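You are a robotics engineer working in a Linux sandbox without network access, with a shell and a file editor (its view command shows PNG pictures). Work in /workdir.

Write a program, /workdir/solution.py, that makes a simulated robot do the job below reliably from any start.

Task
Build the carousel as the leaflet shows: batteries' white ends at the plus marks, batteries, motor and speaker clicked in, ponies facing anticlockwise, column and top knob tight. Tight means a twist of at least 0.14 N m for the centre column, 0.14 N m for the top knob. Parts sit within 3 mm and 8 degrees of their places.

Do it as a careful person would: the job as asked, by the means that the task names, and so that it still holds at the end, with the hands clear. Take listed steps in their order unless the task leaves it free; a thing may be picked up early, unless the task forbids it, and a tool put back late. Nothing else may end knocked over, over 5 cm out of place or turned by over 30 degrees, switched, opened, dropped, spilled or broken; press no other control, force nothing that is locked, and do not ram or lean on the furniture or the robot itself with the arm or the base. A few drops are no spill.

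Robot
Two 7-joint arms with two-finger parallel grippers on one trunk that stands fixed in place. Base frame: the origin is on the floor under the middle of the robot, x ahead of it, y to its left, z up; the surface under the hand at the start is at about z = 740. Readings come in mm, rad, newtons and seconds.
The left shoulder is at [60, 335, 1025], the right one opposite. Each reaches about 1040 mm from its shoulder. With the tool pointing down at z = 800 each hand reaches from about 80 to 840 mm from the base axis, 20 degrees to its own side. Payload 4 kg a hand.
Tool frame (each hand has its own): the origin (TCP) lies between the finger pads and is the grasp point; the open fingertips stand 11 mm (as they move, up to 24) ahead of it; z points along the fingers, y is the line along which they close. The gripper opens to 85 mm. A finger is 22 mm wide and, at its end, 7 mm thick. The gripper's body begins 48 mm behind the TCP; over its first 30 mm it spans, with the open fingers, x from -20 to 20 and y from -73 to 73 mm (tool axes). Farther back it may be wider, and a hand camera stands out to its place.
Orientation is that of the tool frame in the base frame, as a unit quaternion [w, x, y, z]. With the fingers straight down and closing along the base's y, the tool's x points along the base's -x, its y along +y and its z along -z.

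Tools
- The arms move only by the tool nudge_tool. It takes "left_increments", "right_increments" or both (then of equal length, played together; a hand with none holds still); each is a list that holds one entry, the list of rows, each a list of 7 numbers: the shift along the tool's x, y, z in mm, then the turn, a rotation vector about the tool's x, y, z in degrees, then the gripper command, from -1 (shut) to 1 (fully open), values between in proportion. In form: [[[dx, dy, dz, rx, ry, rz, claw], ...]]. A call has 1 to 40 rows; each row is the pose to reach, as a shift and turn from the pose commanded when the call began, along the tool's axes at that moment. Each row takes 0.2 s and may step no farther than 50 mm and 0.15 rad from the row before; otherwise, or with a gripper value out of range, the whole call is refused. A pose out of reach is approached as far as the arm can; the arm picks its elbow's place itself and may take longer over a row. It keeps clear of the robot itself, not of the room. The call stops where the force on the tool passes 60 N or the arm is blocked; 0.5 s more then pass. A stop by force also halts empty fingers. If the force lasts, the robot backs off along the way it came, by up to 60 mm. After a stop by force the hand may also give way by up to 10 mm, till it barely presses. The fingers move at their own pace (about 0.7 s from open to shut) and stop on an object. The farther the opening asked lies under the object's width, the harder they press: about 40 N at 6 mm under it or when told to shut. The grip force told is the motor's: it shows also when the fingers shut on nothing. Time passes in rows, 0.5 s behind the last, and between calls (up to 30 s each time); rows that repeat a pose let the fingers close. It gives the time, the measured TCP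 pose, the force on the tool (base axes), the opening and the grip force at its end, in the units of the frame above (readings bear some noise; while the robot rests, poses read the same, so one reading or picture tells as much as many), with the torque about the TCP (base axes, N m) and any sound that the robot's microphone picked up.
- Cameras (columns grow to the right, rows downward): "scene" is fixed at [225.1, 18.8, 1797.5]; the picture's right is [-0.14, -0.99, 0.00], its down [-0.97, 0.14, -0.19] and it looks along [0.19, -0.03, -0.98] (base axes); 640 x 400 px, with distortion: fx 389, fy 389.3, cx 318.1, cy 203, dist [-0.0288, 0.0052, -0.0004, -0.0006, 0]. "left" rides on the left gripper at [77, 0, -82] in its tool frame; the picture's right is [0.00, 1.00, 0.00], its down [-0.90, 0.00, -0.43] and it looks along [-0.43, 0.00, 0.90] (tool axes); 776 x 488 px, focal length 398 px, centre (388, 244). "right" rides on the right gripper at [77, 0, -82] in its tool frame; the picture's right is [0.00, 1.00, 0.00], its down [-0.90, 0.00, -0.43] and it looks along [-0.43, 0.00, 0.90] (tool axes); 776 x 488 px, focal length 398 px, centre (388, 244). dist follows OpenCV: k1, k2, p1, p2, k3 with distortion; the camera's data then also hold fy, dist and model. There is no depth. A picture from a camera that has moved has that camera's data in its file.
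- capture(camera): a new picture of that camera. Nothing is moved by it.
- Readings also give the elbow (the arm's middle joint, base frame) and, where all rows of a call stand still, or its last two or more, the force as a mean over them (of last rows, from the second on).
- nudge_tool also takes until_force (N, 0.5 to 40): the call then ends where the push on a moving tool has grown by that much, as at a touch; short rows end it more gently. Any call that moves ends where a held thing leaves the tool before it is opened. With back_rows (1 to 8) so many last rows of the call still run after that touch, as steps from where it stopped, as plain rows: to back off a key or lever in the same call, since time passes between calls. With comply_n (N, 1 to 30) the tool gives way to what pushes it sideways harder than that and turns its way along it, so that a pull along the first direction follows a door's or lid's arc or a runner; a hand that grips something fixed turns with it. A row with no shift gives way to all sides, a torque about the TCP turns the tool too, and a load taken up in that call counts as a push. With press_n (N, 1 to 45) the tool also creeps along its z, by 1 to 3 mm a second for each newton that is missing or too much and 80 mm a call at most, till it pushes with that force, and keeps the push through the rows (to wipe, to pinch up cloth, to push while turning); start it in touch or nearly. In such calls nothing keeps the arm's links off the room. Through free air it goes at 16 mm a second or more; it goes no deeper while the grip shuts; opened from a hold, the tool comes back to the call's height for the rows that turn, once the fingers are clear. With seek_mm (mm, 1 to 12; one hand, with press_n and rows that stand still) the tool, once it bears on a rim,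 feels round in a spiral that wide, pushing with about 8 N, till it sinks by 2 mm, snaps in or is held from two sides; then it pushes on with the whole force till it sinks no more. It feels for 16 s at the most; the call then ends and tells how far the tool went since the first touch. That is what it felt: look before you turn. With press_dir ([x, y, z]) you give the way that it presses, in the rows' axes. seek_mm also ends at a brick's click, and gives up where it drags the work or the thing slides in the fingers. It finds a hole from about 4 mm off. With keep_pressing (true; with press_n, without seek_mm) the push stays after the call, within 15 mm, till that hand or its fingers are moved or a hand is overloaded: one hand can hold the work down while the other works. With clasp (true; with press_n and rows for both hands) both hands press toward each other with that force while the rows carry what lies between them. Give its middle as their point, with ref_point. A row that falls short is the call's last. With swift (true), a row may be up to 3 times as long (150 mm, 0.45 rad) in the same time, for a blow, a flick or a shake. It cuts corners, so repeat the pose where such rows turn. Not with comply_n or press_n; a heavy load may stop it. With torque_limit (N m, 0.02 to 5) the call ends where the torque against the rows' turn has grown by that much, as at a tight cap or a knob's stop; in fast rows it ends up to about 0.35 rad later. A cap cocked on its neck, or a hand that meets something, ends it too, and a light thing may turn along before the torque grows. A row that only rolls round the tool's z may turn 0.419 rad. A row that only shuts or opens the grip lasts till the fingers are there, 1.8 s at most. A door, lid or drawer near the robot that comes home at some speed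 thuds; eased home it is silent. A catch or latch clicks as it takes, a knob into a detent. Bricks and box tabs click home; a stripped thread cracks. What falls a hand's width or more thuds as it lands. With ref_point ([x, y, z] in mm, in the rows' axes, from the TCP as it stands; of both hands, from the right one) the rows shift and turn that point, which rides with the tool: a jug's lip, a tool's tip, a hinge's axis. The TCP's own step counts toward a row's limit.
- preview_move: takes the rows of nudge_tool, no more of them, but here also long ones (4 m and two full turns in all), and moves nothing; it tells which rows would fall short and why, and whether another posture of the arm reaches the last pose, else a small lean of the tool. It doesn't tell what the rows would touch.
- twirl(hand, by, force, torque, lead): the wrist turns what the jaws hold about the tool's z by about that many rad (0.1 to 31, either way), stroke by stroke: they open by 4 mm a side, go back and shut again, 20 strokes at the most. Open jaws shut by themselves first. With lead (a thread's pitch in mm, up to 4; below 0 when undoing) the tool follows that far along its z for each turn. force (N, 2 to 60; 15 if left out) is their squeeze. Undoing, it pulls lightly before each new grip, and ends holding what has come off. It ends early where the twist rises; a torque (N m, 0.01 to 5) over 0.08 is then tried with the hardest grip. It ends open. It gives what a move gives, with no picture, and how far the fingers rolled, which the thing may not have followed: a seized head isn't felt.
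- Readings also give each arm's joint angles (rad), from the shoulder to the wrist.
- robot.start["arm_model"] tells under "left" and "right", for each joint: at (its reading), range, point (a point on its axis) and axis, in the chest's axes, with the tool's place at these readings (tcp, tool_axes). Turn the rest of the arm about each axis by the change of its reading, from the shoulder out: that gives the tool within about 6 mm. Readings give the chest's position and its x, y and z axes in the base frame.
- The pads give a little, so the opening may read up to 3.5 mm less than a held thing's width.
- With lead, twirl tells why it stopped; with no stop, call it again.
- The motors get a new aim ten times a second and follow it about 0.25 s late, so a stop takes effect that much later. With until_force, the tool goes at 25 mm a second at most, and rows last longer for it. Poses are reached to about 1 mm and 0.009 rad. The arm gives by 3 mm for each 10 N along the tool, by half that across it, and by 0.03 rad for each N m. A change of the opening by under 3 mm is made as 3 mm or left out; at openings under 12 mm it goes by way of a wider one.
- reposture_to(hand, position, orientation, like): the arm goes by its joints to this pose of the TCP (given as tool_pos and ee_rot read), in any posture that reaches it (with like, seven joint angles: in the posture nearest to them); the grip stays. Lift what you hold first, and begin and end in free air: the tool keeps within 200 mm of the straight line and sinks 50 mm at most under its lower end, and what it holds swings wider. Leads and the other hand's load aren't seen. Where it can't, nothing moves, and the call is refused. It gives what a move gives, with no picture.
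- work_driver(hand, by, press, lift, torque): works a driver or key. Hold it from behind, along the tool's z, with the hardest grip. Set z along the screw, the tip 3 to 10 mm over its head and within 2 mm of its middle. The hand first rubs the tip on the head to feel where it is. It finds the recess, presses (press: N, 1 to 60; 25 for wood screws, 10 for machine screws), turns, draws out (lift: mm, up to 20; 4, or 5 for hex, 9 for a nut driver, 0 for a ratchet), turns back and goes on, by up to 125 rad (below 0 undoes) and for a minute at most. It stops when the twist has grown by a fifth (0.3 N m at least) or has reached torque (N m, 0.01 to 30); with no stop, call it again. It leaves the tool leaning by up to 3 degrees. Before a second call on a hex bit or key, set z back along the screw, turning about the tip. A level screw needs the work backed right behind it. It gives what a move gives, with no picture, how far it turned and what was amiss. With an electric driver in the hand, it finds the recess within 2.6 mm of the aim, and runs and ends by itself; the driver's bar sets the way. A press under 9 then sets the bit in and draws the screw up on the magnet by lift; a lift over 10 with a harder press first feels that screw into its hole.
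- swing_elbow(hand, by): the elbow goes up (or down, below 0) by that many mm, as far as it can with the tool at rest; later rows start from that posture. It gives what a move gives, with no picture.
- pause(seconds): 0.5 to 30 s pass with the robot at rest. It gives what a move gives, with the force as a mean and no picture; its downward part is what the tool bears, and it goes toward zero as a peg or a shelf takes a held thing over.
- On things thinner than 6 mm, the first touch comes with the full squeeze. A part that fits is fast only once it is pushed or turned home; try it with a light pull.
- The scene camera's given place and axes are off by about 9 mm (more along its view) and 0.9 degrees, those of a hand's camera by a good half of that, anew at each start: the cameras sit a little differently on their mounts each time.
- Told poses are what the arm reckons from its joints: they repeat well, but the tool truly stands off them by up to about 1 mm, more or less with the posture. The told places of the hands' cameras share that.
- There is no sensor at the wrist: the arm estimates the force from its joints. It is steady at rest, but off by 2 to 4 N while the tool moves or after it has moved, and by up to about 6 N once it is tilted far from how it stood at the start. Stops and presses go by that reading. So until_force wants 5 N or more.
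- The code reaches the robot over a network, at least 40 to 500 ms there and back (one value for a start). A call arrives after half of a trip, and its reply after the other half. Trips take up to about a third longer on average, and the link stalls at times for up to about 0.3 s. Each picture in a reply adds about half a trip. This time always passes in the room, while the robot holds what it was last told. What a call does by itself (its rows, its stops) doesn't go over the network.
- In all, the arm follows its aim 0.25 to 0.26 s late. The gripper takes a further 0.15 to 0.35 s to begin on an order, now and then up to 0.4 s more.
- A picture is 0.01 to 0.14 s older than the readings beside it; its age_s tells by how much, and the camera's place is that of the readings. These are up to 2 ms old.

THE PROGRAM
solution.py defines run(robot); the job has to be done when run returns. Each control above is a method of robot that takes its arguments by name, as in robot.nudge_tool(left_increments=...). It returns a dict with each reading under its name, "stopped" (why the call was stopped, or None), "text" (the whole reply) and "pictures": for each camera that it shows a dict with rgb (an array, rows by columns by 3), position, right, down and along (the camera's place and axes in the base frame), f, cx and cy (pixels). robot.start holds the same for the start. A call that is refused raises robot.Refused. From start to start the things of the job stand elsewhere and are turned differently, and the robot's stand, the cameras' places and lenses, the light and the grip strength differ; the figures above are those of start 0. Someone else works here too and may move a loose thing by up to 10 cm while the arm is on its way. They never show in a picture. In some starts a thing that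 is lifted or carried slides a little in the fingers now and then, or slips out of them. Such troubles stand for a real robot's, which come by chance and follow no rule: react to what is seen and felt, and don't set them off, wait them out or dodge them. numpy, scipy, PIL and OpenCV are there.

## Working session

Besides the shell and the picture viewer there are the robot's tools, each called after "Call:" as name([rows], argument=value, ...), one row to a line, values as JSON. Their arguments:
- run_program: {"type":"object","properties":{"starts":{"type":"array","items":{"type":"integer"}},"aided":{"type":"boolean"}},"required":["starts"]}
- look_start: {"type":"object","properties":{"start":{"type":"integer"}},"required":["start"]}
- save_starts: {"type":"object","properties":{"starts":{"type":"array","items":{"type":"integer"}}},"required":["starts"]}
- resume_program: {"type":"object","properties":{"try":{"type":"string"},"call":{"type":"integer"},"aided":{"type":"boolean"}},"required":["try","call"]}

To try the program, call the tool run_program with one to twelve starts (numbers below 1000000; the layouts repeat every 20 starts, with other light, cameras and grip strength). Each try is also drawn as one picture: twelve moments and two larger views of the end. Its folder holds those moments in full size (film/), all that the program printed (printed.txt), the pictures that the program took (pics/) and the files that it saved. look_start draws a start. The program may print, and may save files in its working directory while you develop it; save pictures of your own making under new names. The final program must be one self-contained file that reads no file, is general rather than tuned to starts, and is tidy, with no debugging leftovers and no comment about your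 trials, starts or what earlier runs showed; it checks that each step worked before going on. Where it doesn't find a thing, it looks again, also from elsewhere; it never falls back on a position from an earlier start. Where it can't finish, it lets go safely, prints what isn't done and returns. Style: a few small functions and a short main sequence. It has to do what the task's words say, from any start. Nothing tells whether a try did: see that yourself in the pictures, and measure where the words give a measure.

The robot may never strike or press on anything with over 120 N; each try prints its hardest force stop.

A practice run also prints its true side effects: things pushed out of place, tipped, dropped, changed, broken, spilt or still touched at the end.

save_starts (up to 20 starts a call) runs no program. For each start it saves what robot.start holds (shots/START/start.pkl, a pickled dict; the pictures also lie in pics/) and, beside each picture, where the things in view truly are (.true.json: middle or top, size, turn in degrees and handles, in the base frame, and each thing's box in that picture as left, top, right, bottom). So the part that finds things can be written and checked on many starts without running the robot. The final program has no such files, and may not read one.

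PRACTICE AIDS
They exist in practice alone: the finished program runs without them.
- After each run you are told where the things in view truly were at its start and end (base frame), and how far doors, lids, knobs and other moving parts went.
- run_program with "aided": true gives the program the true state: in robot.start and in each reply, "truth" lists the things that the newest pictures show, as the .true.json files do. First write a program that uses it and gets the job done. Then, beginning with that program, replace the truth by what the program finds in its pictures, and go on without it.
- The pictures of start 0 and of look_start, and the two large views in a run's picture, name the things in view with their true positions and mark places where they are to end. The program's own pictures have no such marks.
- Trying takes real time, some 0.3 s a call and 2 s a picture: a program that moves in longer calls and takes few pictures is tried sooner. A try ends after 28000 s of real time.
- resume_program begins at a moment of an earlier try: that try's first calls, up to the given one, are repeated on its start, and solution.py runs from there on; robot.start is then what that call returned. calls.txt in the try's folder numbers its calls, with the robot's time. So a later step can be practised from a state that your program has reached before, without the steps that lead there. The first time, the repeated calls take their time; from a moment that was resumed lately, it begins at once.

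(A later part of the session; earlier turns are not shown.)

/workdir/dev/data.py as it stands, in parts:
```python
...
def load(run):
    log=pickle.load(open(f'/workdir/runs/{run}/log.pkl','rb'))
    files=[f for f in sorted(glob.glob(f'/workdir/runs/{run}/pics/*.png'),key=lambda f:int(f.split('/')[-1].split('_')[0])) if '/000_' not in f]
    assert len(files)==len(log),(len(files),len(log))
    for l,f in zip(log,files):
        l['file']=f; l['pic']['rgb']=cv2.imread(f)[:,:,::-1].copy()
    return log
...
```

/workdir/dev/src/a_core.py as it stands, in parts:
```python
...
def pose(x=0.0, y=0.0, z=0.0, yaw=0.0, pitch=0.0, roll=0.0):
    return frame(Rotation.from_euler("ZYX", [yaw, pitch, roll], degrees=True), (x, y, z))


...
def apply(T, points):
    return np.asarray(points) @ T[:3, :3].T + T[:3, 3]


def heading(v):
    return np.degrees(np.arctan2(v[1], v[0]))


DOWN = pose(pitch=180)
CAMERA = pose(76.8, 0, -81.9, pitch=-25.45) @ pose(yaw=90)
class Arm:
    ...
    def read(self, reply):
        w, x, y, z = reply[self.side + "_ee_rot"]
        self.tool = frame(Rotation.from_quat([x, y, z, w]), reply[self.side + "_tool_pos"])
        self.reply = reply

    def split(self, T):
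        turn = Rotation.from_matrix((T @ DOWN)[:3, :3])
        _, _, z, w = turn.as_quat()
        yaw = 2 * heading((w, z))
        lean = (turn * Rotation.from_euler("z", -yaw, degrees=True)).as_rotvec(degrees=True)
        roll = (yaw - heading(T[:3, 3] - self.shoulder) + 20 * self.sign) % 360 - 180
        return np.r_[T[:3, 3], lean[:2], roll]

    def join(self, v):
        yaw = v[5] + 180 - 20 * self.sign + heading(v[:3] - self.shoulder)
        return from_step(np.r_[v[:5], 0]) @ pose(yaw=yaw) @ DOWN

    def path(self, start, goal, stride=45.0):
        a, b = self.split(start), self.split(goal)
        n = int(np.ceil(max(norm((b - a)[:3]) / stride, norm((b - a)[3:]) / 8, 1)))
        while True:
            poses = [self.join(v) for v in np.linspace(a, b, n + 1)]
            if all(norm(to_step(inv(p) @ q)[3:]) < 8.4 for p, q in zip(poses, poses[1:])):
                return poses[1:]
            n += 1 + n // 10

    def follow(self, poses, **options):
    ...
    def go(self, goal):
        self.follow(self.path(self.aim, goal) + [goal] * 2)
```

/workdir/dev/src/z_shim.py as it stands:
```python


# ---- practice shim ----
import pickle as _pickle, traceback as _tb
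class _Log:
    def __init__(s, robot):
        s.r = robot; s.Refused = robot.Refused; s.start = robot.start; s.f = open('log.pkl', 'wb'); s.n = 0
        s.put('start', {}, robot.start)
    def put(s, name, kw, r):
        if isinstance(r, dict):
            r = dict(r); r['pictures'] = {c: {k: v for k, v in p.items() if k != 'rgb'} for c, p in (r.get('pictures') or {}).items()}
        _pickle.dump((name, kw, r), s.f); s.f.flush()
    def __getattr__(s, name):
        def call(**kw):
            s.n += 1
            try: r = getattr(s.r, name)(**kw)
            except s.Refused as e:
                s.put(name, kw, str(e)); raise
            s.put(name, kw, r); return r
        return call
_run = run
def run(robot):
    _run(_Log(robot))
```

Call:
run_program(starts=[20,21,22,23,24,25,26,27,28,29], aided=true)

```text
start 20: the program ran to its end; ended at 88 s after 46 calls; force stops 0; side effects: none; picture: runs/009_start20/film.png
truly, at the start (base frame, mm): carousel base middle [552.0, -60.0, 768.0], turned -90.0 degrees; crown gear middle [448.0, -318.0, 748.0], turned -99.0 degrees; turntable middle [569.0, 299.0, 748.0], turned 47.0 degrees; pony middle [342.0, 152.0, 787.0], turned -90.0 degrees; pony middle [342.0, 86.0, 787.0], turned -90.0 degrees; pony middle [341.0, 20.0, 787.0], turned -90.0 degrees; pony middle [392.0, 152.0, 787.0], turned -90.0 degrees; pony middle [392.0, 86.0, 787.0], turned -90.0 degrees; pony middle [391.0, 20.0, 787.0], turned -90.0 degrees; striped canopy middle [635.0, -257.0, 760.0], turned 4.0 degrees; collar middle [522.0, -263.0, 744.0], turned -144.0 degrees; battery middle [472.0, -379.0, 747.0], turned 91.0 degrees; battery middle [478.0, -187.0, 747.0], turned 169.0 degrees; carousel motor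 middle [396.0, -77.0, 747.0], turned -140.0 degrees; speaker middle [608.0, 78.0, 746.0], turned 71.0 degrees; centre column middle [655.0, -382.0, 801.0], turned -74.0 degrees
truly, at the end (base frame, mm): carousel base middle [552.0, -60.0, 768.0], turned -90.0 degrees; crown gear middle [448.0, -318.0, 748.0], turned -99.0 degrees; turntable middle [569.0, 299.0, 748.0], turned 47.0 degrees; pony middle [342.0, 152.0, 787.0], turned -90.0 degrees; pony middle [342.0, 86.0, 787.0], turned -90.0 degrees; pony middle [341.0, 20.0, 787.0], turned -90.0 degrees; pony middle [392.0, 152.0, 787.0], turned -90.0 degrees; pony middle [392.0, 86.0, 787.0], turned -90.0 degrees; pony middle [391.0, 20.0, 787.0], turned -90.0 degrees; striped canopy middle [635.0, -257.0, 760.0], turned 4.0 degrees; collar middle [522.0, -263.0, 744.0], turned -144.0 degrees; battery middle [472.0, -379.0, 747.0], turned 91.0 degrees; battery middle [478.0, -187.0, 747.0], turned 169.0 degrees; carousel motor middle [396.0, -77.0, 747.0], turned -140.0 degrees; speaker middle [608.0, 78.0, 746.0], turned 71.0 degrees; centre column middle [655.0, -382.0, 801.0], turned -74.0 degrees
miss right [ 14.5  14.4  21.6  -0.   -0.2 -64. ] [ 634. -277.  945.] None
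miss right [  33.6    5.6   -8.8   -0.2   -0.2 -153.6] [ 615. -256.  915.] None
miss right [ 2.570e+01 -1.220e+01  2.130e+01  1.000e-01 -1.000e-01  1.164e+02] [ 636. -237.  945.] None
miss right [ 0.4 -2.2 60.9 -0.2 -0.4  0. ] [ 647. -263. 1004.] None

start 21: the program ran to its end; ended at 83 s after 46 calls; force stops 0; side effects: none; picture: runs/009_start21/film.png
truly, at the start (base frame, mm): carousel base middle [625.0, 18.0, 768.0], turned -85.0 degrees; crown gear middle [476.0, 26.0, 748.0], turned -24.0 degrees; turntable middle [667.0, 214.0, 748.0], turned 76.0 degrees; pony middle [403.0, 296.0, 787.0], turned -54.0 degrees; pony middle [441.0, 243.0, 787.0], turned -54.0 degrees; pony middle [480.0, 189.0, 787.0], turned -54.0 degrees; pony middle [443.0, 325.0, 787.0], turned -54.0 degrees; pony middle [482.0, 272.0, 787.0], turned -54.0 degrees; pony middle [521.0, 218.0, 787.0], turned -54.0 degrees; striped canopy middle [650.0, -198.0, 760.0], turned -99.0 degrees; collar middle [490.0, -68.0, 744.0], turned 60.0 degrees; battery middle [480.0, -345.0, 747.0], turned 27.0 degrees; battery middle [504.0, -263.0, 747.0], turned -17.0 degrees; carousel motor middle [482.0, 94.0, 747.0], turned -47.0 degrees; speaker middle [429.0, 93.0, 746.0], turned 80.0 degrees; centre column middle [668.0, -349.0, 801.0], turned -56.0 degrees
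truly, at the end (base frame, mm): carousel base middle [625.0, 18.0, 768.0], turned -85.0 degrees; crown gear middle [476.0, 26.0, 748.0], turned -24.0 degrees; turntable middle [667.0, 214.0, 748.0], turned 76.0 degrees; pony middle [403.0, 296.0, 787.0], turned -54.0 degrees; pony middle [441.0, 243.0, 787.0], turned -54.0 degrees; pony middle [480.0, 189.0, 787.0], turned -54.0 degrees; pony middle [443.0, 325.0, 787.0], turned -54.0 degrees; pony middle [482.0, 272.0, 787.0], turned -54.0 degrees; pony middle [521.0, 218.0, 787.0], turned -54.0 degrees; striped canopy middle [650.0, -198.0, 760.0], turned -99.0 degrees; collar middle [490.0, -68.0, 744.0], turned 60.0 degrees; battery middle [480.0, -345.0, 747.0], turned 27.0 degrees; battery middle [504.0, -263.0, 747.0], turned -17.0 degrees; carousel motor middle [482.0, 94.0, 747.0], turned -47.0 degrees; speaker middle [429.0, 93.0, 746.0], turned 80.0 degrees; centre column middle [668.0, -349.0, 801.0], turned -56.0 degrees

start 22: the program ran to its end; ended at 81 s after 46 calls; force stops 0; side effects: none; picture: runs/009_start22/film.png
truly, at the start (base frame, mm): carousel base middle [614.0, -86.0, 768.0], turned -92.0 degrees; crown gear middle [482.0, -496.0, 748.0], turned 129.0 degrees; turntable middle [642.0, 117.0, 748.0], turned 18.0 degrees; pony middle [453.0, 282.0, 787.0], turned -88.0 degrees; pony middle [455.0, 216.0, 787.0], turned -88.0 degrees; pony middle [458.0, 150.0, 787.0], turned -88.0 degrees; pony middle [503.0, 284.0, 787.0], turned -88.0 degrees; pony middle [505.0, 218.0, 787.0], turned -88.0 degrees; pony middle [508.0, 152.0, 787.0], turned -88.0 degrees; striped canopy middle [652.0, -278.0, 760.0], turned 175.0 degrees; collar middle [501.0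, -415.0, 744.0], turned 83.0 degrees; battery middle [438.0, 69.0, 747.0], turned 85.0 degrees; battery middle [531.0, -287.0, 747.0], turned -13.0 degrees; carousel motor middle [385.0, -185.0, 747.0], turned 13.0 degrees; speaker middle [416.0, -98.0, 746.0], turned 41.0 degrees; centre column middle [539.0, -375.0, 801.0], turned -106.0 degrees
truly, at the end (base frame, mm): carousel base middle [614.0, -86.0, 768.0], turned -92.0 degrees; crown gear middle [482.0, -496.0, 748.0], turned 129.0 degrees; turntable middle [642.0, 117.0, 748.0], turned 18.0 degrees; pony middle [453.0, 282.0, 787.0], turned -88.0 degrees; pony middle [455.0, 216.0, 787.0], turned -88.0 degrees; pony middle [458.0, 150.0, 787.0], turned -88.0 degrees; pony middle [503.0, 284.0, 787.0], turned -88.0 degrees; pony middle [505.0, 218.0, 787.0], turned -88.0 degrees; pony middle [508.0, 152.0, 787.0], turned -88.0 degrees; striped canopy middle [652.0, -278.0, 760.0], turned 175.0 degrees; collar middle [501.0, -415.0, 744.0], turned 83.0 degrees; battery middle [438.0, 69.0, 747.0], turned 85.0 degrees; battery middle [531.0, -287.0, 747.0], turned -13.0 degrees; carousel motor middle [385.0, -185.0, 747.0], turned 13.0 degrees; speaker middle [416.0, -98.0, 746.0], turned 41.0 degrees; centre column middle [539.0, -375.0, 801.0], turned -106.0 degrees

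start 23: the program ran to its end; ended at 74 s after 46 calls; force stops 0; side effects: none; picture: runs/009_start23/film.png
truly, at the start (base frame, mm): carousel base middle [488.0, 45.0, 768.0], turned -86.0 degrees; crown gear middle [657.0, -129.0, 748.0], turned 3.0 degrees; turntable middle [533.0, 260.0, 748.0], turned -135.0 degrees; pony middle [312.0, 308.0, 787.0], turned -90.0 degrees; pony middle [312.0, 242.0, 787.0], turned -90.0 degrees; pony middle [312.0, 176.0, 787.0], turned -90.0 degrees; pony middle [362.0, 308.0, 787.0], turned -90.0 degrees; pony middle [362.0, 242.0, 787.0], turned -90.0 degrees; pony middle [362.0, 176.0, 787.0], turned -90.0 degrees; striped canopy middle [505.0, -136.0, 760.0], turned -178.0 degrees; collar middle [622.0, -265.0, 744.0], turned -153.0 degrees; battery middle [297.0, -232.0, 747.0], turned -57.0 degrees; battery middle [651.0, 54.0, 747.0], turned -112.0 degrees; carousel motor middle [334.0, -31.0, 747.0], turned 97.0 degrees; speaker middle [323.0, 34.0, 746.0], turned -152.0 degrees; centre column middle [494.0, -248.0, 801.0], turned -55.0 degrees
truly, at the end (base frame, mm): carousel base middle [488.0, 45.0, 768.0], turned -86.0 degrees; crown gear middle [657.0, -129.0, 748.0], turned 3.0 degrees; turntable middle [533.0, 260.0, 748.0], turned -135.0 degrees; pony middle [312.0, 308.0, 787.0], turned -90.0 degrees; pony middle [312.0, 242.0, 787.0], turned -90.0 degrees; pony middle [312.0, 176.0, 787.0], turned -90.0 degrees; pony middle [362.0, 308.0, 787.0], turned -90.0 degrees; pony middle [362.0, 242.0, 787.0], turned -90.0 degrees; pony middle [362.0, 176.0, 787.0], turned -90.0 degrees; striped canopy middle [505.0, -136.0, 760.0], turned -178.0 degrees; collar middle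 [622.0, -265.0, 744.0], turned -153.0 degrees; battery middle [297.0, -232.0, 747.0], turned -57.0 degrees; battery middle [651.0, 54.0, 747.0], turned -112.0 degrees; carousel motor middle [334.0, -31.0, 747.0], turned 97.0 degrees; speaker middle [323.0, 34.0, 746.0], turned -152.0 degrees; centre column middle [494.0, -248.0, 801.0], turned -55.0 degrees

start 24: the program ran to its end; ended at 63 s after 46 calls; force stops 0; side effects: none; picture: runs/009_start24/film.png
truly, at the start (base frame, mm): carousel base middle [587.0, 152.0, 768.0], turned -90.0 degrees; crown gear middle [420.0, -292.0, 748.0], turned 61.0 degrees; turntable middle [630.0, 425.0, 748.0], turned -141.0 degrees; pony middle [401.0, 461.0, 787.0], turned -112.0 degrees; pony middle [377.0, 399.0, 787.0], turned -112.0 degrees; pony middle [352.0, 338.0, 787.0], turned -112.0 degrees; pony middle [448.0, 442.0, 787.0], turned -112.0 degrees; pony middle [423.0, 381.0, 787.0], turned -112.0 degrees; pony middle [399.0, 320.0, 787.0], turned -112.0 degrees; striped canopy middle [615.0, -54.0, 760.0], turned 23.0 degrees; collar middle [360.0, 73.0, 744.0], turned 27.0 degrees; battery middle [357.0, 189.0, 747.0], turned -147.0 degrees; battery middle [474.0, 15.0, 747.0], turned -161.0 degrees; carousel motor middle [442.0, -67.0, 747.0], turned -116.0 degrees; speaker middle [426.0, 156.0, 746.0], turned -140.0 degrees; centre column middle [459.0, -149.0, 801.0], turned -71.0 degrees
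truly, at the end (base frame, mm): carousel base middle [587.0, 152.0, 768.0], turned -90.0 degrees; crown gear middle [420.0, -292.0, 748.0], turned 61.0 degrees; turntable middle [630.0, 425.0, 748.0], turned -141.0 degrees; pony middle [401.0, 461.0, 787.0], turned -112.0 degrees; pony middle [377.0, 399.0, 787.0], turned -112.0 degrees; pony middle [352.0, 338.0, 787.0], turned -112.0 degrees; pony middle [448.0, 442.0, 787.0], turned -112.0 degrees; pony middle [423.0, 381.0, 787.0], turned -112.0 degrees; pony middle [399.0, 320.0, 787.0], turned -112.0 degrees; striped canopy middle [615.0, -54.0, 760.0], turned 23.0 degrees; collar middle [360.0, 73.0, 744.0], turned 27.0 degrees; battery middle [357.0, 189.0, 747.0], turned -147.0 degrees; battery middle [474.0, 15.0, 747.0], turned -161.0 degrees; carousel motor middle [442.0, -67.0, 747.0], turned -116.0 degrees; speaker middle [426.0, 156.0, 746.0], turned -140.0 degrees; centre column middle [459.0, -149.0, 801.0], turned -71.0 degrees
miss left [ 13.6 -12.8  20.5   0.4  -0.   62.9] [623. 444. 945.] None
miss left [ 32.8  -6.7  -9.3   0.2   0.5 153.1] [611. 418. 915.] None
miss left [  26.7   12.8   20.8    0.2   -0.5 -116.9] [637. 406. 945.] None
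miss left [ 1.2  2.7 60.6  0.  -0.  -0. ] [ 640.  436. 1004.] None

start 25: the program ran to its end; ended at 71 s after 46 calls; force stops 0; side effects: none; picture: runs/009_start25/film.png
truly, at the start (base frame, mm): carousel base middle [595.0, 105.0, 768.0], turned 92.0 degrees; crown gear middle [305.0, 264.0, 748.0], turned -75.0 degrees; turntable middle [593.0, 405.0, 748.0], turned 60.0 degrees; pony middle [362.0, 472.0, 787.0], turned -79.0 degrees; pony middle [374.0, 408.0, 787.0], turned -79.0 degrees; pony middle [411.0, 482.0, 787.0], turned -79.0 degrees; pony middle [423.0, 417.0, 787.0], turned -79.0 degrees; pony middle [436.0, 352.0, 787.0], turned -79.0 degrees; striped canopy middle [613.0, -88.0, 760.0], turned -5.0 degrees; collar middle [457.0, 31.0, 744.0], turned -109.0 degrees; battery middle [457.0, -127.0, 747.0], turned -93.0 degrees; battery middle [328.0, -250.0, 747.0], turned -31.0 degrees; carousel motor middle [277.0, 138.0, 747.0], turned 9.0 degrees; speaker middle [451.0, 182.0, 746.0], turned 137.0 degrees; centre column middle [502.0, -210.0, 801.0], turned -109.0 degrees; top knob middle [397.0, -187.0, 755.0], turned 78.0 degrees
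truly, at the end (base frame, mm): carousel base middle [595.0, 105.0, 768.0], turned 92.0 degrees; turntable middle [593.0, 405.0, 748.0], turned 60.0 degrees; pony middle [362.0, 472.0, 787.0], turned -79.0 degrees; pony middle [374.0, 408.0, 787.0], turned -79.0 degrees; pony middle [387.0, 343.0, 787.0], turned -79.0 degrees; pony middle [411.0, 482.0, 787.0], turned -79.0 degrees; pony middle [423.0, 417.0, 787.0], turned -79.0 degrees; pony middle [436.0, 352.0, 787.0], turned -79.0 degrees; striped canopy middle [613.0, -88.0, 760.0], turned -5.0 degrees; collar middle [457.0, 31.0, 744.0], turned -109.0 degrees; battery middle [457.0, -127.0, 747.0], turned -93.0 degrees; battery middle [328.0, -250.0, 747.0], turned -31.0 degrees; carousel motor middle [277.0, 138.0, 747.0], turned 9.0 degrees; centre column middle [502.0, -210.0, 801.0], turned -109.0 degrees; top knob middle [397.0, -187.0, 755.0], turned 78.0 degrees; pony stand middle [399.0, 413.0, 747.0], turned -79.0 degrees
miss left [ 11.2 -10.7  19.2  -0.   -0.3  54.8] [587. 424. 945.] None
miss left [ 3.000e+01 -9.500e+00 -1.100e+01  3.000e-01 -1.000e-01  1.446e+02] [574. 399. 915.] None
miss left [  29.8    8.9   19.7   -0.2   -0.  -125.6] [599. 386. 945.] None
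miss left [ 0.6  2.2 60.4  0.8 -0.3 -0. ] [ 599.  417. 1005.] None

start 26: the program ran to its end; ended at 66 s after 46 calls; force stops 0; side effects: none; picture: runs/009_start26/film.png
truly, at the start (base frame, mm): carousel base middle [681.0, 76.0, 768.0], turned 80.0 degrees; crown gear middle [651.0, -342.0, 748.0], turned -159.0 degrees; turntable middle [692.0, 397.0, 748.0], turned -91.0 degrees; pony middle [501.0, 386.0, 787.0], turned -112.0 degrees; pony middle [476.0, 325.0, 787.0], turned -112.0 degrees; pony middle [451.0, 264.0, 787.0], turned -112.0 degrees; pony middle [547.0, 367.0, 787.0], turned -112.0 degrees; pony middle [522.0, 306.0, 787.0], turned -112.0 degrees; pony middle [497.0, 245.0, 787.0], turned -112.0 degrees; striped canopy middle [650.0, -116.0, 760.0], turned -92.0 degrees; collar middle [819.0, -197.0, 744.0], turned -30.0 degrees; battery middle [508.0, -292.0, 747.0], turned 8.0 degrees; battery middle [490.0, 80.0, 747.0], turned 35.0 degrees; carousel motor middle [477.0, 164.0, 747.0], turned -113.0 degrees; speaker middle [621.0, 272.0, 746.0], turned 167.0 degrees; centre column middle [639.0, -281.0, 801.0], turned -91.0 degrees
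truly, at the end (base frame, mm): carousel base middle [681.0, 76.0, 768.0], turned 80.0 degrees; crown gear middle [651.0, -342.0, 748.0], turned -159.0 degrees; turntable middle [692.0, 397.0, 748.0], turned -91.0 degrees; pony middle [501.0, 386.0, 787.0], turned -112.0 degrees; pony middle [476.0, 325.0, 787.0], turned -112.0 degrees; pony middle [451.0, 264.0, 787.0], turned -112.0 degrees; pony middle [547.0, 367.0, 787.0], turned -112.0 degrees; pony middle [522.0, 306.0, 787.0], turned -112.0 degrees; pony middle [497.0, 245.0, 787.0], turned -112.0 degrees; striped canopy middle [650.0, -116.0, 760.0], turned -92.0 degrees; collar middle [819.0, -197.0, 744.0], turned -30.0 degrees; battery middle [508.0, -292.0, 747.0], turned 8.0 degrees; battery middle [490.0, 80.0, 747.0], turned 35.0 degrees; carousel motor middle [477.0, 164.0, 747.0], turned -113.0 degrees; speaker middle [621.0, 272.0, 746.0], turned 167.0 degrees; centre column middle [639.0, -281.0, 801.0], turned -91.0 degrees
miss left [ 17.4 -17.5  26.   -0.1  -0.1  77.1] [687. 416. 945.] None
miss left [ 37.5  -2.6  -4.    0.   -0.2 167.1] [673. 392. 915.] None
miss left [ 2.260e+01  1.750e+01  2.600e+01 -1.000e-01  1.000e-01 -1.029e+02] [697. 378. 945.] None

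start 27: the program ran to its end; ended at 67 s after 46 calls; force stops 0; side effects: none; picture: runs/009_start27/film.png
truly, at the start (base frame, mm): carousel base middle [552.0, 90.0, 768.0], turned -90.0 degrees; crown gear middle [404.0, -225.0, 748.0], turned 62.0 degrees; turntable middle [663.0, 325.0, 748.0], turned -110.0 degrees; pony middle [408.0, 395.0, 787.0], turned -96.0 degrees; pony middle [401.0, 330.0, 787.0], turned -96.0 degrees; pony middle [393.0, 264.0, 787.0], turned -96.0 degrees; pony middle [458.0, 390.0, 787.0], turned -96.0 degrees; pony middle [450.0, 324.0, 787.0], turned -96.0 degrees; pony middle [443.0, 259.0, 787.0], turned -96.0 degrees; striped canopy middle [594.0, -85.0, 760.0], turned -91.0 degrees; collar middle [354.0, -120.0, 744.0], turned 147.0 degrees; battery middle [659.0, 35.0, 747.0], turned 179.0 degrees; battery middle [350.0, 166.0, 747.0], turned 103.0 degrees; carousel motor middle [399.0, 41.0, 747.0], turned 98.0 degrees; speaker middle [362.0, 117.0, 746.0], turned -51.0 degrees; centre column middle [535.0, -265.0, 801.0], turned -63.0 degrees
truly, at the end (base frame, mm): carousel base middle [552.0, 90.0, 768.0], turned -90.0 degrees; crown gear middle [404.0, -225.0, 748.0], turned 62.0 degrees; turntable middle [663.0, 325.0, 748.0], turned -110.0 degrees; striped canopy middle [594.0, -85.0, 760.0], turned -91.0 degrees; collar middle [354.0, -120.0, 744.0], turned 147.0 degrees; battery middle [659.0, 35.0, 747.0], turned 179.0 degrees; carousel motor middle [399.0, 41.0, 747.0], turned 98.0 degrees; centre column middle [535.0, -265.0, 801.0], turned -63.0 degrees; top knob middle [472.0, -228.0, 755.0], turned -36.0 degrees; bridge plate middle [497.0, -545.0, 746.0], turned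 -93.0 degrees; winch case middle [597.0, -540.0, 763.0], turned -88.0 degrees; green plug middle [527.0, 680.0, 747.0], turned -90.0 degrees
miss left [ 15.3 -15.4  22.3   0.2  -0.2  68.8] [660. 345. 945.] None
miss left [ 3.550e+01 -4.700e+00 -7.900e+00  1.000e-01  2.000e-01  1.588e+02] [643. 322. 915.] None
miss left [  24.7   15.4   22.2    0.    -0.2 -111.2] [666. 305. 945.] None

start 28: the program ran to its end; ended at 74 s after 46 calls; force stops 0; side effects: none; picture: runs/009_start28/film.png
truly, at the start (base frame, mm): carousel base middle [640.0, 12.0, 768.0], turned 8.0 degrees; crown gear middle [492.0, -449.0, 748.0], turned -144.0 degrees; turntable middle [592.0, 210.0, 748.0], turned 86.0 degrees; pony middle [401.0, 262.0, 787.0], turned -91.0 degrees; pony middle [400.0, 196.0, 787.0], turned -91.0 degrees; pony middle [398.0, 130.0, 787.0], turned -91.0 degrees; pony middle [451.0, 260.0, 787.0], turned -91.0 degrees; pony middle [450.0, 194.0, 787.0], turned -91.0 degrees; pony middle [448.0, 128.0, 787.0], turned -91.0 degrees; striped canopy middle [616.0, -225.0, 760.0], turned -81.0 degrees; collar middle [498.0, -282.0, 744.0], turned 75.0 degrees; battery middle [391.0, -362.0, 747.0], turned -156.0 degrees; battery middle [366.0, -273.0, 747.0], turned 134.0 degrees; carousel motor middle [410.0, -95.0, 747.0], turned 51.0 degrees; speaker middle [407.0, -18.0, 746.0], turned 51.0 degrees; centre column middle [608.0, -407.0, 801.0], turned -94.0 degrees
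truly, at the end (base frame, mm): carousel base middle [640.0, 12.0, 768.0], turned 8.0 degrees; crown gear middle [492.0, -449.0, 748.0], turned -144.0 degrees; turntable middle [592.0, 210.0, 748.0], turned 86.0 degrees; pony middle [401.0, 262.0, 787.0], turned -91.0 degrees; pony middle [400.0, 196.0, 787.0], turned -91.0 degrees; pony middle [398.0, 130.0, 787.0], turned -91.0 degrees; pony middle [451.0, 260.0, 787.0], turned -91.0 degrees; pony middle [450.0, 194.0, 787.0], turned -91.0 degrees; pony middle [448.0, 128.0, 787.0], turned -91.0 degrees; striped canopy middle [616.0, -225.0, 760.0], turned -81.0 degrees; collar middle [498.0, -282.0, 744.0], turned 75.0 degrees; battery middle [391.0, -362.0, 747.0], turned -156.0 degrees; battery middle [366.0, -273.0, 747.0], turned 134.0 degrees; carousel motor middle [410.0, -95.0, 747.0], turned 51.0 degrees; speaker middle [407.0, -18.0, 746.0], turned 51.0 degrees; centre column middle [608.0, -407.0, 801.0], turned -94.0 degrees

start 29: the program ran to its end; ended at 76 s after 46 calls; force stops 0; side effects: none; picture: runs/009_start29/film.png
truly, at the start (base frame, mm): carousel base middle [645.0, 156.0, 768.0], turned -84.0 degrees; crown gear middle [411.0, -83.0, 748.0], turned -130.0 degrees; turntable middle [680.0, 361.0, 748.0], turned 12.0 degrees; pony middle [411.0, 415.0, 787.0], turned -96.0 degrees; pony middle [405.0, 350.0, 787.0], turned -96.0 degrees; pony middle [398.0, 284.0, 787.0], turned -96.0 degrees; pony middle [461.0, 410.0, 787.0], turned -96.0 degrees; pony middle [454.0, 345.0, 787.0], turned -96.0 degrees; pony middle [448.0, 279.0, 787.0], turned -96.0 degrees; striped canopy middle [656.0, -67.0, 760.0], turned 79.0 degrees; collar middle [525.0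, 86.0, 744.0], turned -58.0 degrees; battery middle [506.0, 146.0, 747.0], turned 149.0 degrees; battery middle [490.0, -199.0, 747.0], turned -25.0 degrees; carousel motor middle [399.0, 81.0, 747.0], turned 23.0 degrees; speaker middle [425.0, 193.0, 746.0], turned 82.0 degrees; centre column middle [590.0, -223.0, 801.0], turned -62.0 degrees
truly, at the end (base frame, mm): carousel base middle [645.0, 156.0, 768.0], turned -84.0 degrees; crown gear middle [411.0, -83.0, 748.0], turned -130.0 degrees; turntable middle [680.0, 361.0, 748.0], turned 12.0 degrees; pony middle [411.0, 415.0, 787.0], turned -96.0 degrees; pony middle [405.0, 350.0, 787.0], turned -96.0 degrees; pony middle [398.0, 284.0, 787.0], turned -96.0 degrees; pony middle [461.0, 410.0, 787.0], turned -96.0 degrees; pony middle [454.0, 345.0, 787.0], turned -96.0 degrees; pony middle [448.0, 279.0, 787.0], turned -96.0 degrees; striped canopy middle [656.0, -67.0, 760.0], turned 79.0 degrees; collar middle [525.0, 86.0, 744.0], turned -58.0 degrees; battery middle [506.0, 146.0, 747.0], turned 149.0 degrees; battery middle [490.0, -199.0, 747.0], turned -25.0 degrees; carousel motor middle [399.0, 81.0, 747.0], turned 23.0 degrees; speaker middle [425.0, 193.0, 746.0], turned 82.0 degrees; centre column middle [590.0, -223.0, 801.0], turned -62.0 degrees
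```

```bash
cd /workdir/dev
cat > rl.py <<'EOF'
import pickle, glob, numpy as np, cv2, os
np.set_printoptions(precision=2,suppress=True,linewidth=200)
def rlog(run, pics=False):
    L=[]; f=open(f'/workdir/runs/{run}/log.pkl','rb')
    while True:
        try: L.append(pickle.load(f))
        except EOFError: break
    files=sorted(glob.glob(f'/workdir/runs/{run}/pics/*.png'),key=lambda f:int(f.split('/')[-1].split('_')[0]))
    rest=[x for x in files if '/000_' not in x]
    for i,(n,kw,r) in enumerate(L):
        if not isinstance(r,dict): continue
        for c,p in r['pictures'].items():
            p['file']=f'/workdir/runs/{run}/pics/000_{c}.png' if i==0 else (rest.pop(0) if rest else None)
            if pics: p['rgb']=rgb(p)
    return L
def rgb(p): return cv2.imread(p['file'])[:,:,::-1].copy()
def extra(r): return [l for l in r['text'].split('\n') if not l.startswith(('t:','left_','right_','chest')) and 'allow a turn' not in l] if isinstance(r,dict) else r
def show(ims,cols,out='/tmp/a.png'):
    h,w=max(i.shape[0] for i in ims),max(i.shape[1] for i in ims)
    W=np.zeros((h*((len(ims)+cols-1)//cols),w*cols,3),np.uint8)
    for k,i in enumerate(ims): W[h*(k//cols):h*(k//cols)+i.shape[0],w*(k%cols):w*(k%cols)+i.shape[1]]=i
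    cv2.imwrite(out,W[:,:,::-1])
EOF
python -c "
from rl import *
for run,side in (('009_start20','right'),('009_start21','right'),('009_start24','left')):
  print(run)
  for i,(n,kw,r) in enumerate(rlog(run)):
    if side+'_increments' in kw: print(i,r['t'],len(kw[side+'_increments'][0]),np.array(r[side+'_tool_pos']).round(),np.array(r[side+'_joint angles']),np.array(r[side+'_elbow']).round(),[e[:260] for e in extra(r)])
"
```

```text
009_start20
2 4.9 5 [ 509. -440. 1029.] [ 0.48  0.61  1.27  1.46 -0.58  1.5  -2.77] [ 283. -224. 1366.] []
4 7.9 6 [ 671. -440. 1030.] [ 0.11  0.92  1.06  0.69 -0.8   1.79 -3.  ] [ 397. -301. 1275.] []
6 11.5 9 [ 660. -160. 1030.] [ 0.55  0.92  1.    0.67 -0.75  1.78 -3.02] [ 351. -160. 1277.] []
8 14.8 6 [ 510. -150. 1030.] [ 1.01  0.62  1.16  1.37 -0.57  1.51 -2.82] [ 200. -123. 1364.] []
10 17.8 6 [ 340. -150. 1030.] [ 1.73  0.19  1.38  1.85 -0.19  1.26 -3.04] [  57. -244. 1437.] []
12 22.0 10 [ 340. -460. 1030.] [ 0.96  0.31  1.77  1.91 -0.31  1.31 -2.84] [ 146. -228. 1424.] []
14 26.1 11 [ 655. -257.  914.] [ 0.55  0.96  1.04  1.1  -0.79  1.46 -2.84] [ 361. -157. 1263.] []
16 29.4 14 [ 649. -263.  923.] [ 0.61  1.34  1.92  1.13 -1.5   1.98 -3.06] [ 404. -105. 1114.] ['right hand out of reach, approached as far as the arm can: row 4 (row 4: joint 7 at its end (1 is at the shoulder); short by 2.0 mm and 0.07 rad)']
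18 31.5 22 [ 648. -263.  924.] [ 0.6   1.39  2.02  1.14 -1.59  2.05 -3.06] [ 411. -109. 1094.] ['right hand out of reach, approached as far as the arm can: row 1 (row 1: joint 6, 7 at its end (1 is at the shoulder); short by 1.0 mm and 0.122 rad)']
20 33.4 33 [ 647. -263.  924.] [ 0.6   1.39  2.02  1.14 -1.59  2.05 -3.06] [ 411. -108. 1094.] ['right hand out of reach, approached as far as the arm can: row 1 (row 1: joint 6, 7 at its end (1 is at the shoulder); short by 2.0 mm and 0.14 rad)']
22 35.6 4 [ 646. -265.  943.] [ 0.59  1.36  2.02  1.13 -1.57  2.06 -3.06] [ 410. -111. 1108.] ['right hand out of reach, approached as far as the arm can: row 1 (row 1: joint 6, 7 at its end (1 is at the shoulder); short by 20.0 mm and 0.0 rad)']
23 38.8 11 [ 340. -459. 1030.] [ 0.7   0.79  2.07  1.91 -0.68  1.65 -2.27] [ 301. -148. 1318.] []
009_start21
2 4.6 6 [ 510. -440. 1030.] [-0.75  0.51 -0.83  1.41  0.37  1.39  2.66] [ 202. -472. 1395.] []
4 6.9 6 [ 670. -440. 1030.] [-0.37  0.89 -0.7   0.65  0.54  1.71  2.76] [ 360. -455. 1292.] []
6 9.8 9 [ 660. -160. 1029.] [ 0.09  0.91 -0.73  0.62  0.57  1.73  2.76] [ 389. -309. 1286.] []
8 12.2 6 [ 510. -150. 1030.] [-0.13  0.58 -0.9   1.33  0.45  1.43  2.61] [ 284. -367. 1379.] []
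10 14.5 6 [ 340. -150. 1030.] [-0.38  0.23 -1.13  1.8   0.22  1.25  2.74] [ 140. -372. 1436.] []
12 17.6 10 [ 340. -460. 1030.] [-1.04  0.06 -0.63  1.87  0.04  1.23  2.95] [  65. -351. 1445.] []
14 21.1 12 [ 669. -196.  915.] [-0.05  0.95 -0.7   0.94  0.57  1.41  2.68] [ 400. -353. 1272.] []
16 25.0 14 [ 651. -218.  945.] [ 0.02  0.82 -0.39  1.    0.28  1.38  1.28] [ 365. -330. 1315.] []
18 28.9 14 [ 630. -199.  915.] [ 0.21  0.76 -0.02  1.15  0.02  1.23 -0.18] [ 344. -274. 1330.] []
20 32.8 14 [ 649. -178.  945.] [ 0.4   0.8   0.34  0.99 -0.25  1.38 -1.62] [ 343. -218. 1316.] []
22 34.5 3 [ 649. -178.  945.] [ 0.4   0.8   0.34  0.99 -0.25  1.38 -1.62] [ 343. -218. 1316.] []
23 42.5 36 [ 340. -460. 1029.] [-0.65  0.04 -0.22  1.88  0.01  1.23  2.98] [  69. -344. 1445.] []
009_start24
1 2.4 7 [ 340.  460. 1030.] [ 1.06  0.14  1.68  1.92 -0.14  1.24 -3.07] [ 102.  281. 1441.] []
24 41.5 6 [ 511.  440. 1030.] [ 0.46  0.58  1.2   1.45 -0.54  1.47 -2.81] [ 276.  234. 1373.] []
26 43.5 6 [ 670.  440. 1030.] [ 0.1   0.91  1.01  0.69 -0.75  1.78 -3.01] [ 395.  303. 1279.] []
28 46.0 9 [ 660.  160. 1030.] [ 0.55  0.9   0.95  0.68 -0.71  1.76 -3.03] [ 348.  164. 1282.] []
30 47.9 6 [ 510.  150. 1030.] [ 0.99  0.59  1.08  1.37 -0.52  1.49 -2.86] [ 199.  135. 1371.] []
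32 50.0 6 [ 340.  150. 1029.] [ 1.69  0.17  1.31  1.85 -0.17  1.25 -3.06] [  61.  254. 1439.] []
34 52.8 10 [ 340.  460. 1031.] [ 0.96  0.33  1.79  1.91 -0.33  1.32 -2.81] [ 152.  221. 1421.] []
36 55.5 10 [649. 431. 915.] [ 0.27  0.96  1.08  1.12 -0.81  1.47 -2.82] [ 398.  246. 1261.] []
38 57.6 14 [640. 435. 924.] [ 0.31  1.39  2.02  1.16 -1.59  2.05 -3.06] [ 460.  217. 1094.] ['left hand out of reach, approached as far as the arm can: row 4 (row 4: joint 6, 7 at its end (1 is at the shoulder); short by 1.0 mm and 0.052 rad)']
40 58.5 22 [640. 436. 924.] [ 0.31  1.39  2.02  1.16 -1.59  2.05 -3.06] [ 460.  218. 1094.] ['left hand out of reach, approached as far as the arm can: row 1 (row 1: joint 6, 7 at its end (1 is at the shoulder); short by 1.0 mm and 0.122 rad)']
42 59.4 33 [640. 436. 924.] [ 0.31  1.39  2.02  1.16 -1.59  2.05 -3.06] [ 460.  218. 1094.] ['left hand out of reach, approached as far as the arm can: row 1 (row 1: joint 6, 7 at its end (1 is at the shoulder); short by 1.0 mm and 0.14 rad)']
44 60.3 4 [638. 436. 944.] [ 0.3   1.35  2.02  1.13 -1.56  2.06 -3.06] [ 458.  221. 1110.] ['left hand out of reach, approached as far as the arm can: row 1 (row 1: joint 6, 7 at its end (1 is at the shoulder); short by 20.0 mm and 0.0 rad)']
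45 62.7 9 [ 340.  459. 1029.] [ 0.68  0.82  2.09  1.92 -0.69  1.68 -2.24] [ 311.  147. 1309.] []
```

```bash
cd /workdir/dev
python - <<'EOF'
s=open('src/a_core.py').read()
s=s.replace("roll = (yaw - heading(T[:3, 3] - self.shoulder) + 20 * self.sign) % 360 - 180","roll = (yaw - heading(T[:3, 3] - self.shoulder)) % 360 - 180")
s=s.replace("yaw = v[5] + 180 - 20 * self.sign + heading","yaw = v[5] + 180 + heading")
s=s.replace("""        a, b = self.split(start), self.split(goal)
""","""        a, b = self.split(start), self.split(goal)
        a[5] += 360 * round((-self.sign * np.degrees(self.reply[self.side + "_joint angles"][6]) - a[5]) / 360)
""")
open('src/a_core.py','w').write(s)
EOF
cat > /tmp/exp.py <<'EOF'
def run(robot):
    L, R = Arm(robot, 'left'), Arm(robot, 'right')
    TR = pose(480,-120,930,roll=30) @ pose(yaw=90) @ DOWN
    R.go(pose(480,-200,1000,yaw=-90) @ DOWN); R.go(TR)
    c = apply(TR,[0,0,-45]) + 270*np.array([0,.866,.5])
    TL = pose(roll=-35) @ pose(yaw=-90) @ DOWN
    TL[:3,3] = c - TL[:3,:3] @ CAMERA[:3,3]
    L.go(pose(480,250,1020,yaw=-90) @ DOWN); L.go(TL)
    for w in (0,20,40,60):
        R.opening=w; R.follow([R.aim]*6); robot.capture(camera='left'); robot.capture(camera='right')
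    R.opening=20
    R.go(TR @ pose(yaw=-90)); robot.capture(camera='left')
    print(robot.swing_elbow(hand='right', by=200)['text'])
EOF
cat src/a_core.py /tmp/exp.py src/z_shim.py > ../solution.py
```

```text
(no output)
```

Call:
run_program(starts=[1], aided=true)

```text
start 1: the program ran to its end; ended at 33 s after 19 calls; force stops 0; side effects: none; picture: runs/010_start1/film.png
truly, at the start (base frame, mm): carousel base middle [625.0, 18.0, 768.0], turned -85.0 degrees; crown gear middle [476.0, 26.0, 748.0], turned -24.0 degrees; turntable middle [667.0, 214.0, 748.0], turned 76.0 degrees; pony middle [403.0, 296.0, 787.0], turned -54.0 degrees; pony middle [441.0, 243.0, 787.0], turned -54.0 degrees; pony middle [480.0, 189.0, 787.0], turned -54.0 degrees; pony middle [443.0, 325.0, 787.0], turned -54.0 degrees; pony middle [482.0, 272.0, 787.0], turned -54.0 degrees; pony middle [521.0, 218.0, 787.0], turned -54.0 degrees; striped canopy middle [650.0, -198.0, 760.0], turned -99.0 degrees; collar middle [490.0, -68.0, 744.0], turned 60.0 degrees; battery middle [480.0, -345.0, 747.0], turned 27.0 degrees; battery middle [504.0, -263.0, 747.0], turned -17.0 degrees; carousel motor middle [482.0, 94.0, 747.0], turned -47.0 degrees; speaker middle [429.0, 93.0, 746.0], turned 80.0 degrees; centre column middle [668.0, -349.0, 801.0], turned -56.0 degrees
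truly, at the end (base frame, mm): carousel base middle [625.0, 18.0, 768.0], turned -85.0 degrees; crown gear middle [476.0, 26.0, 748.0], turned -24.0 degrees; turntable middle [667.0, 214.0, 748.0], turned 76.0 degrees; pony middle [403.0, 296.0, 787.0], turned -54.0 degrees; pony middle [441.0, 243.0, 787.0], turned -54.0 degrees; pony middle [480.0, 189.0, 787.0], turned -54.0 degrees; pony middle [443.0, 325.0, 787.0], turned -54.0 degrees; pony middle [482.0, 272.0, 787.0], turned -54.0 degrees; pony middle [521.0, 218.0, 787.0], turned -54.0 degrees; striped canopy middle [650.0, -198.0, 760.0], turned -99.0 degrees; collar middle [490.0, -68.0, 744.0], turned 60.0 degrees; battery middle [480.0, -345.0, 747.0], turned 27.0 degrees; battery middle [504.0, -263.0, 747.0], turned -17.0 degrees; carousel motor middle [482.0, 94.0, 747.0], turned -47.0 degrees; speaker middle [429.0, 93.0, 746.0], turned 80.0 degrees; centre column middle [668.0, -349.0, 801.0], turned -56.0 degrees
t: 33.2
left_tool_pos: [480.0, -18.1, 1080.9]
left_ee_rot: [0.213, 0.674, 0.674, -0.213]
left_contact_force: [-1.7, -0.4, -1.2]
left_moment: [-0.03, -0.22, 0.19]
left_grip_width: 85.2
left_grasp_force: 0.1
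left_joint angles: [0.545, 0.365, 0.236, 1.482, -0.723, 1.18, -1.66]
left_elbow: [193.1, 256.1, 1417.2]
right_tool_pos: [480.2, -119.8, 930.1]
right_ee_rot: [-0.26, 0.966, -0.002, 0.001]
right_contact_force: [-0.9, 0.9, 0.5]
right_moment: [-0.32, -0.12, 0.17]
right_grip_width: 20.0
right_grasp_force: 0.1
right_joint angles: [-0.058, 0.473, -0.26, 1.819, -0.546, 0.845, 0.19]
right_elbow: [250.0, -346.9, 1400.0]
right hand out of reach, approached as far as the arm can: row 1
chest position: [-0.1, 0.0, 1024.7]
chest axes: [[1.0, 0.0, 0.0], [0.0, 1.0, 0.0], [0.0, 0.0, 1.0]]
```

```bash
cd /workdir/dev
cat > /tmp/v.py <<'EOF'
from rl import *
exec(open('src/a_core.py').read())
L=rlog('010_start1',True); ims=[]; ims2=[]
TR = pose(480,-120,930,roll=30) @ pose(yaw=90) @ DOWN
for n,kw,r in L:
    if n=='capture' and kw['camera']=='left':
        p=r['pictures']['left']; C=np.array([p['right'],p['down'],p['along']]).T
        res=2.6
        last=len(ims)==4
        ys=np.arange(-110 if last else -90,110 if last else 90,1/res); zs=np.arange(-150,40,1/res)
        P=apply(TR,np.stack(np.broadcast_arrays(0*ys[None],ys[None],zs[:,None]),-1))
        q=(P-p['position'])@C; uv=(q[...,:2]/q[...,2:]*p['f']+[387.5,243.5]).astype(np.float32)
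        im=cv2.remap(p['rgb'],uv[...,0],uv[...,1],cv2.INTER_CUBIC); im=(255*(im/255.)**.5).astype(np.uint8)
        for y in range(-100,101,20):
            for z in range(-140,40,20): cv2.circle(im,(int((y-ys[0])*res),int((z-zs[0])*res)),3 if y==z==0 else 1,(255,0,255),-1)
        ims.append(im)
    elif n=='capture':
        im=r['pictures']['right']['rgb']; ims2.append(cv2.resize((255*(im/255.)**.5).astype(np.uint8),None,fx=.73,fy=.73))
show([ims[0],ims[2],ims[4],ims2[0],ims2[1],ims2[3]],3)
EOF
python - < /tmp/v.py
```

```text
(no output)
```

View /tmp/a.png

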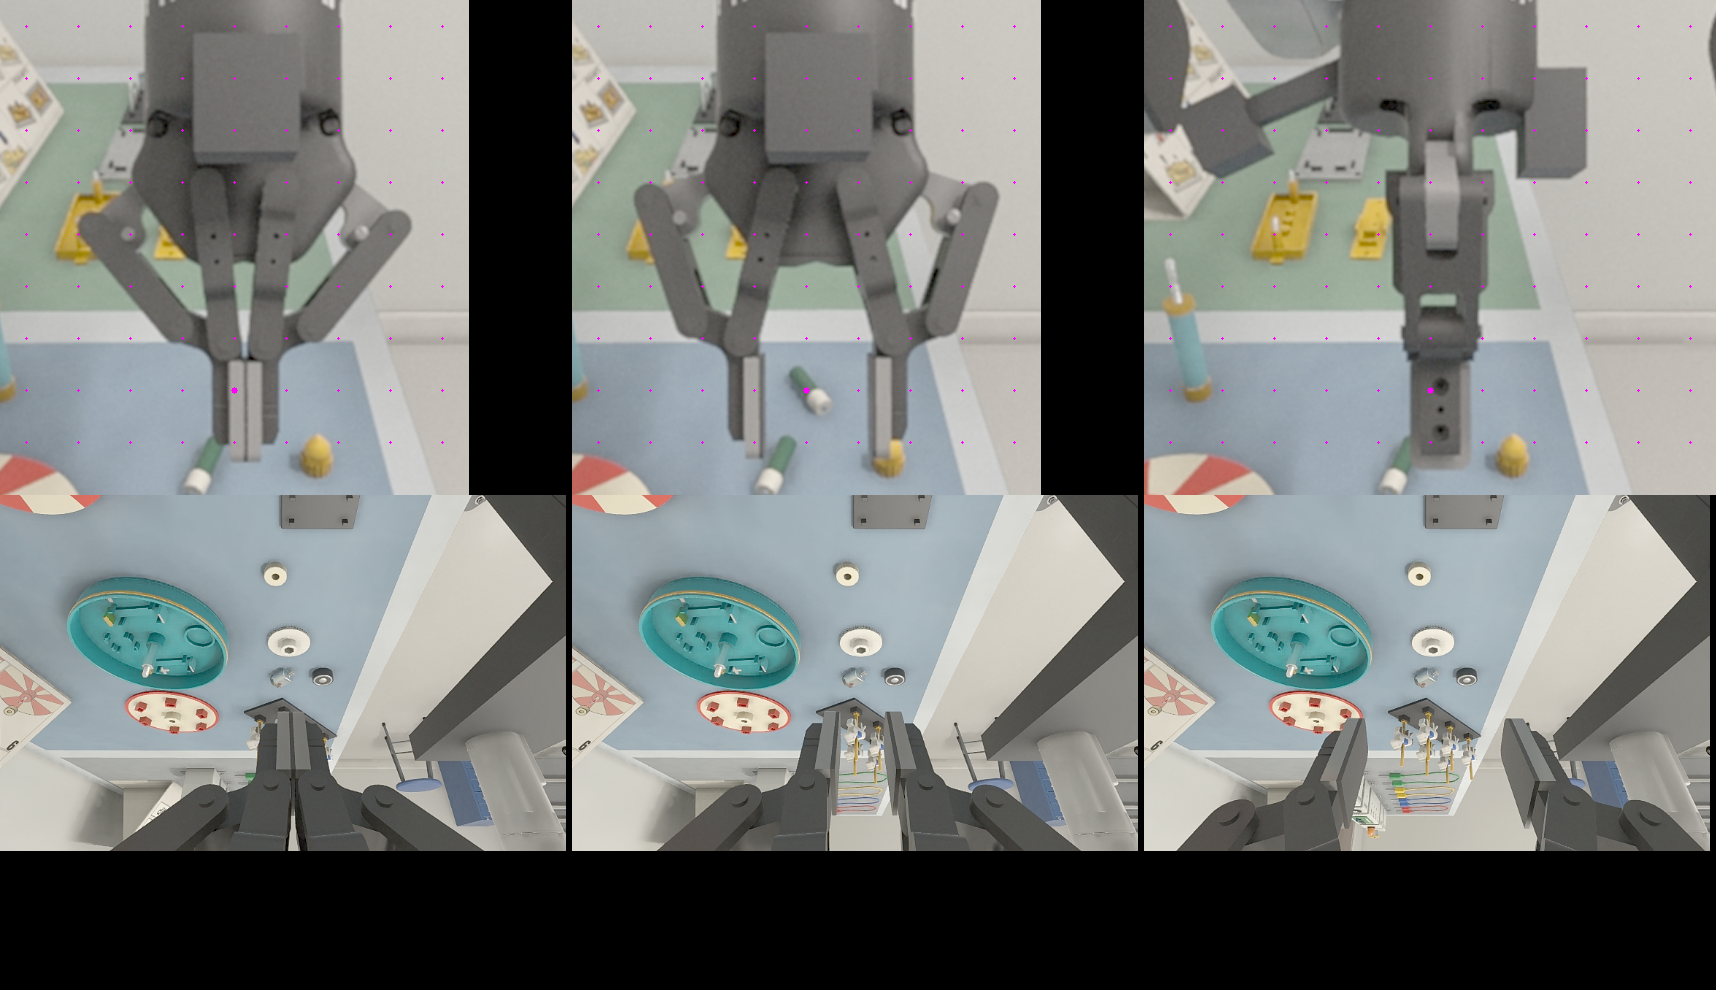

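```bash
cd /workdir/dev
cat > /tmp/v.py <<'EOF'
from rl import *
ims=[]
for s,idx in ((20,(0,2)),(23,(1,12)),(25,(0,14)),(26,(2,5)),(29,(3,11)),(27,(5,4))):
    P=[list(r['pictures'].values())[0] for n,kw,r in rlog(f'009_start{s}') if n=='capture']
    ims+=[cv2.resize(rgb(P[i]),None,fx=.58,fy=.58,interpolation=cv2.INTER_AREA) for i in idx]
show(ims,4)
names={}
for s in range(20,30):
    T={}
    for n,kw,r in rlog(f'009_start{s}'):
        for t in r.get('truth',[]): T[t['name']]=t
    print(s,[(k,T[k]['centre'],T[k]['size'],T[k]['yaw']) for k in T if 'leaflet' in k or 'stand' in k or 'rest' in k])
print(list(T))
EOF
python - < /tmp/v.py
```

```text
20 []
21 []
22 []
23 []
24 []
25 []
26 []
27 [('pony stand', [426.0, 327.0, 747.0], [184.0, 80.0, 14.0], -96.0)]
28 []
29 []
['carousel base', 'crown gear', 'turntable', 'pony', 'striped canopy', 'collar', 'battery', 'carousel motor', 'speaker', 'centre column', 'top knob']
```

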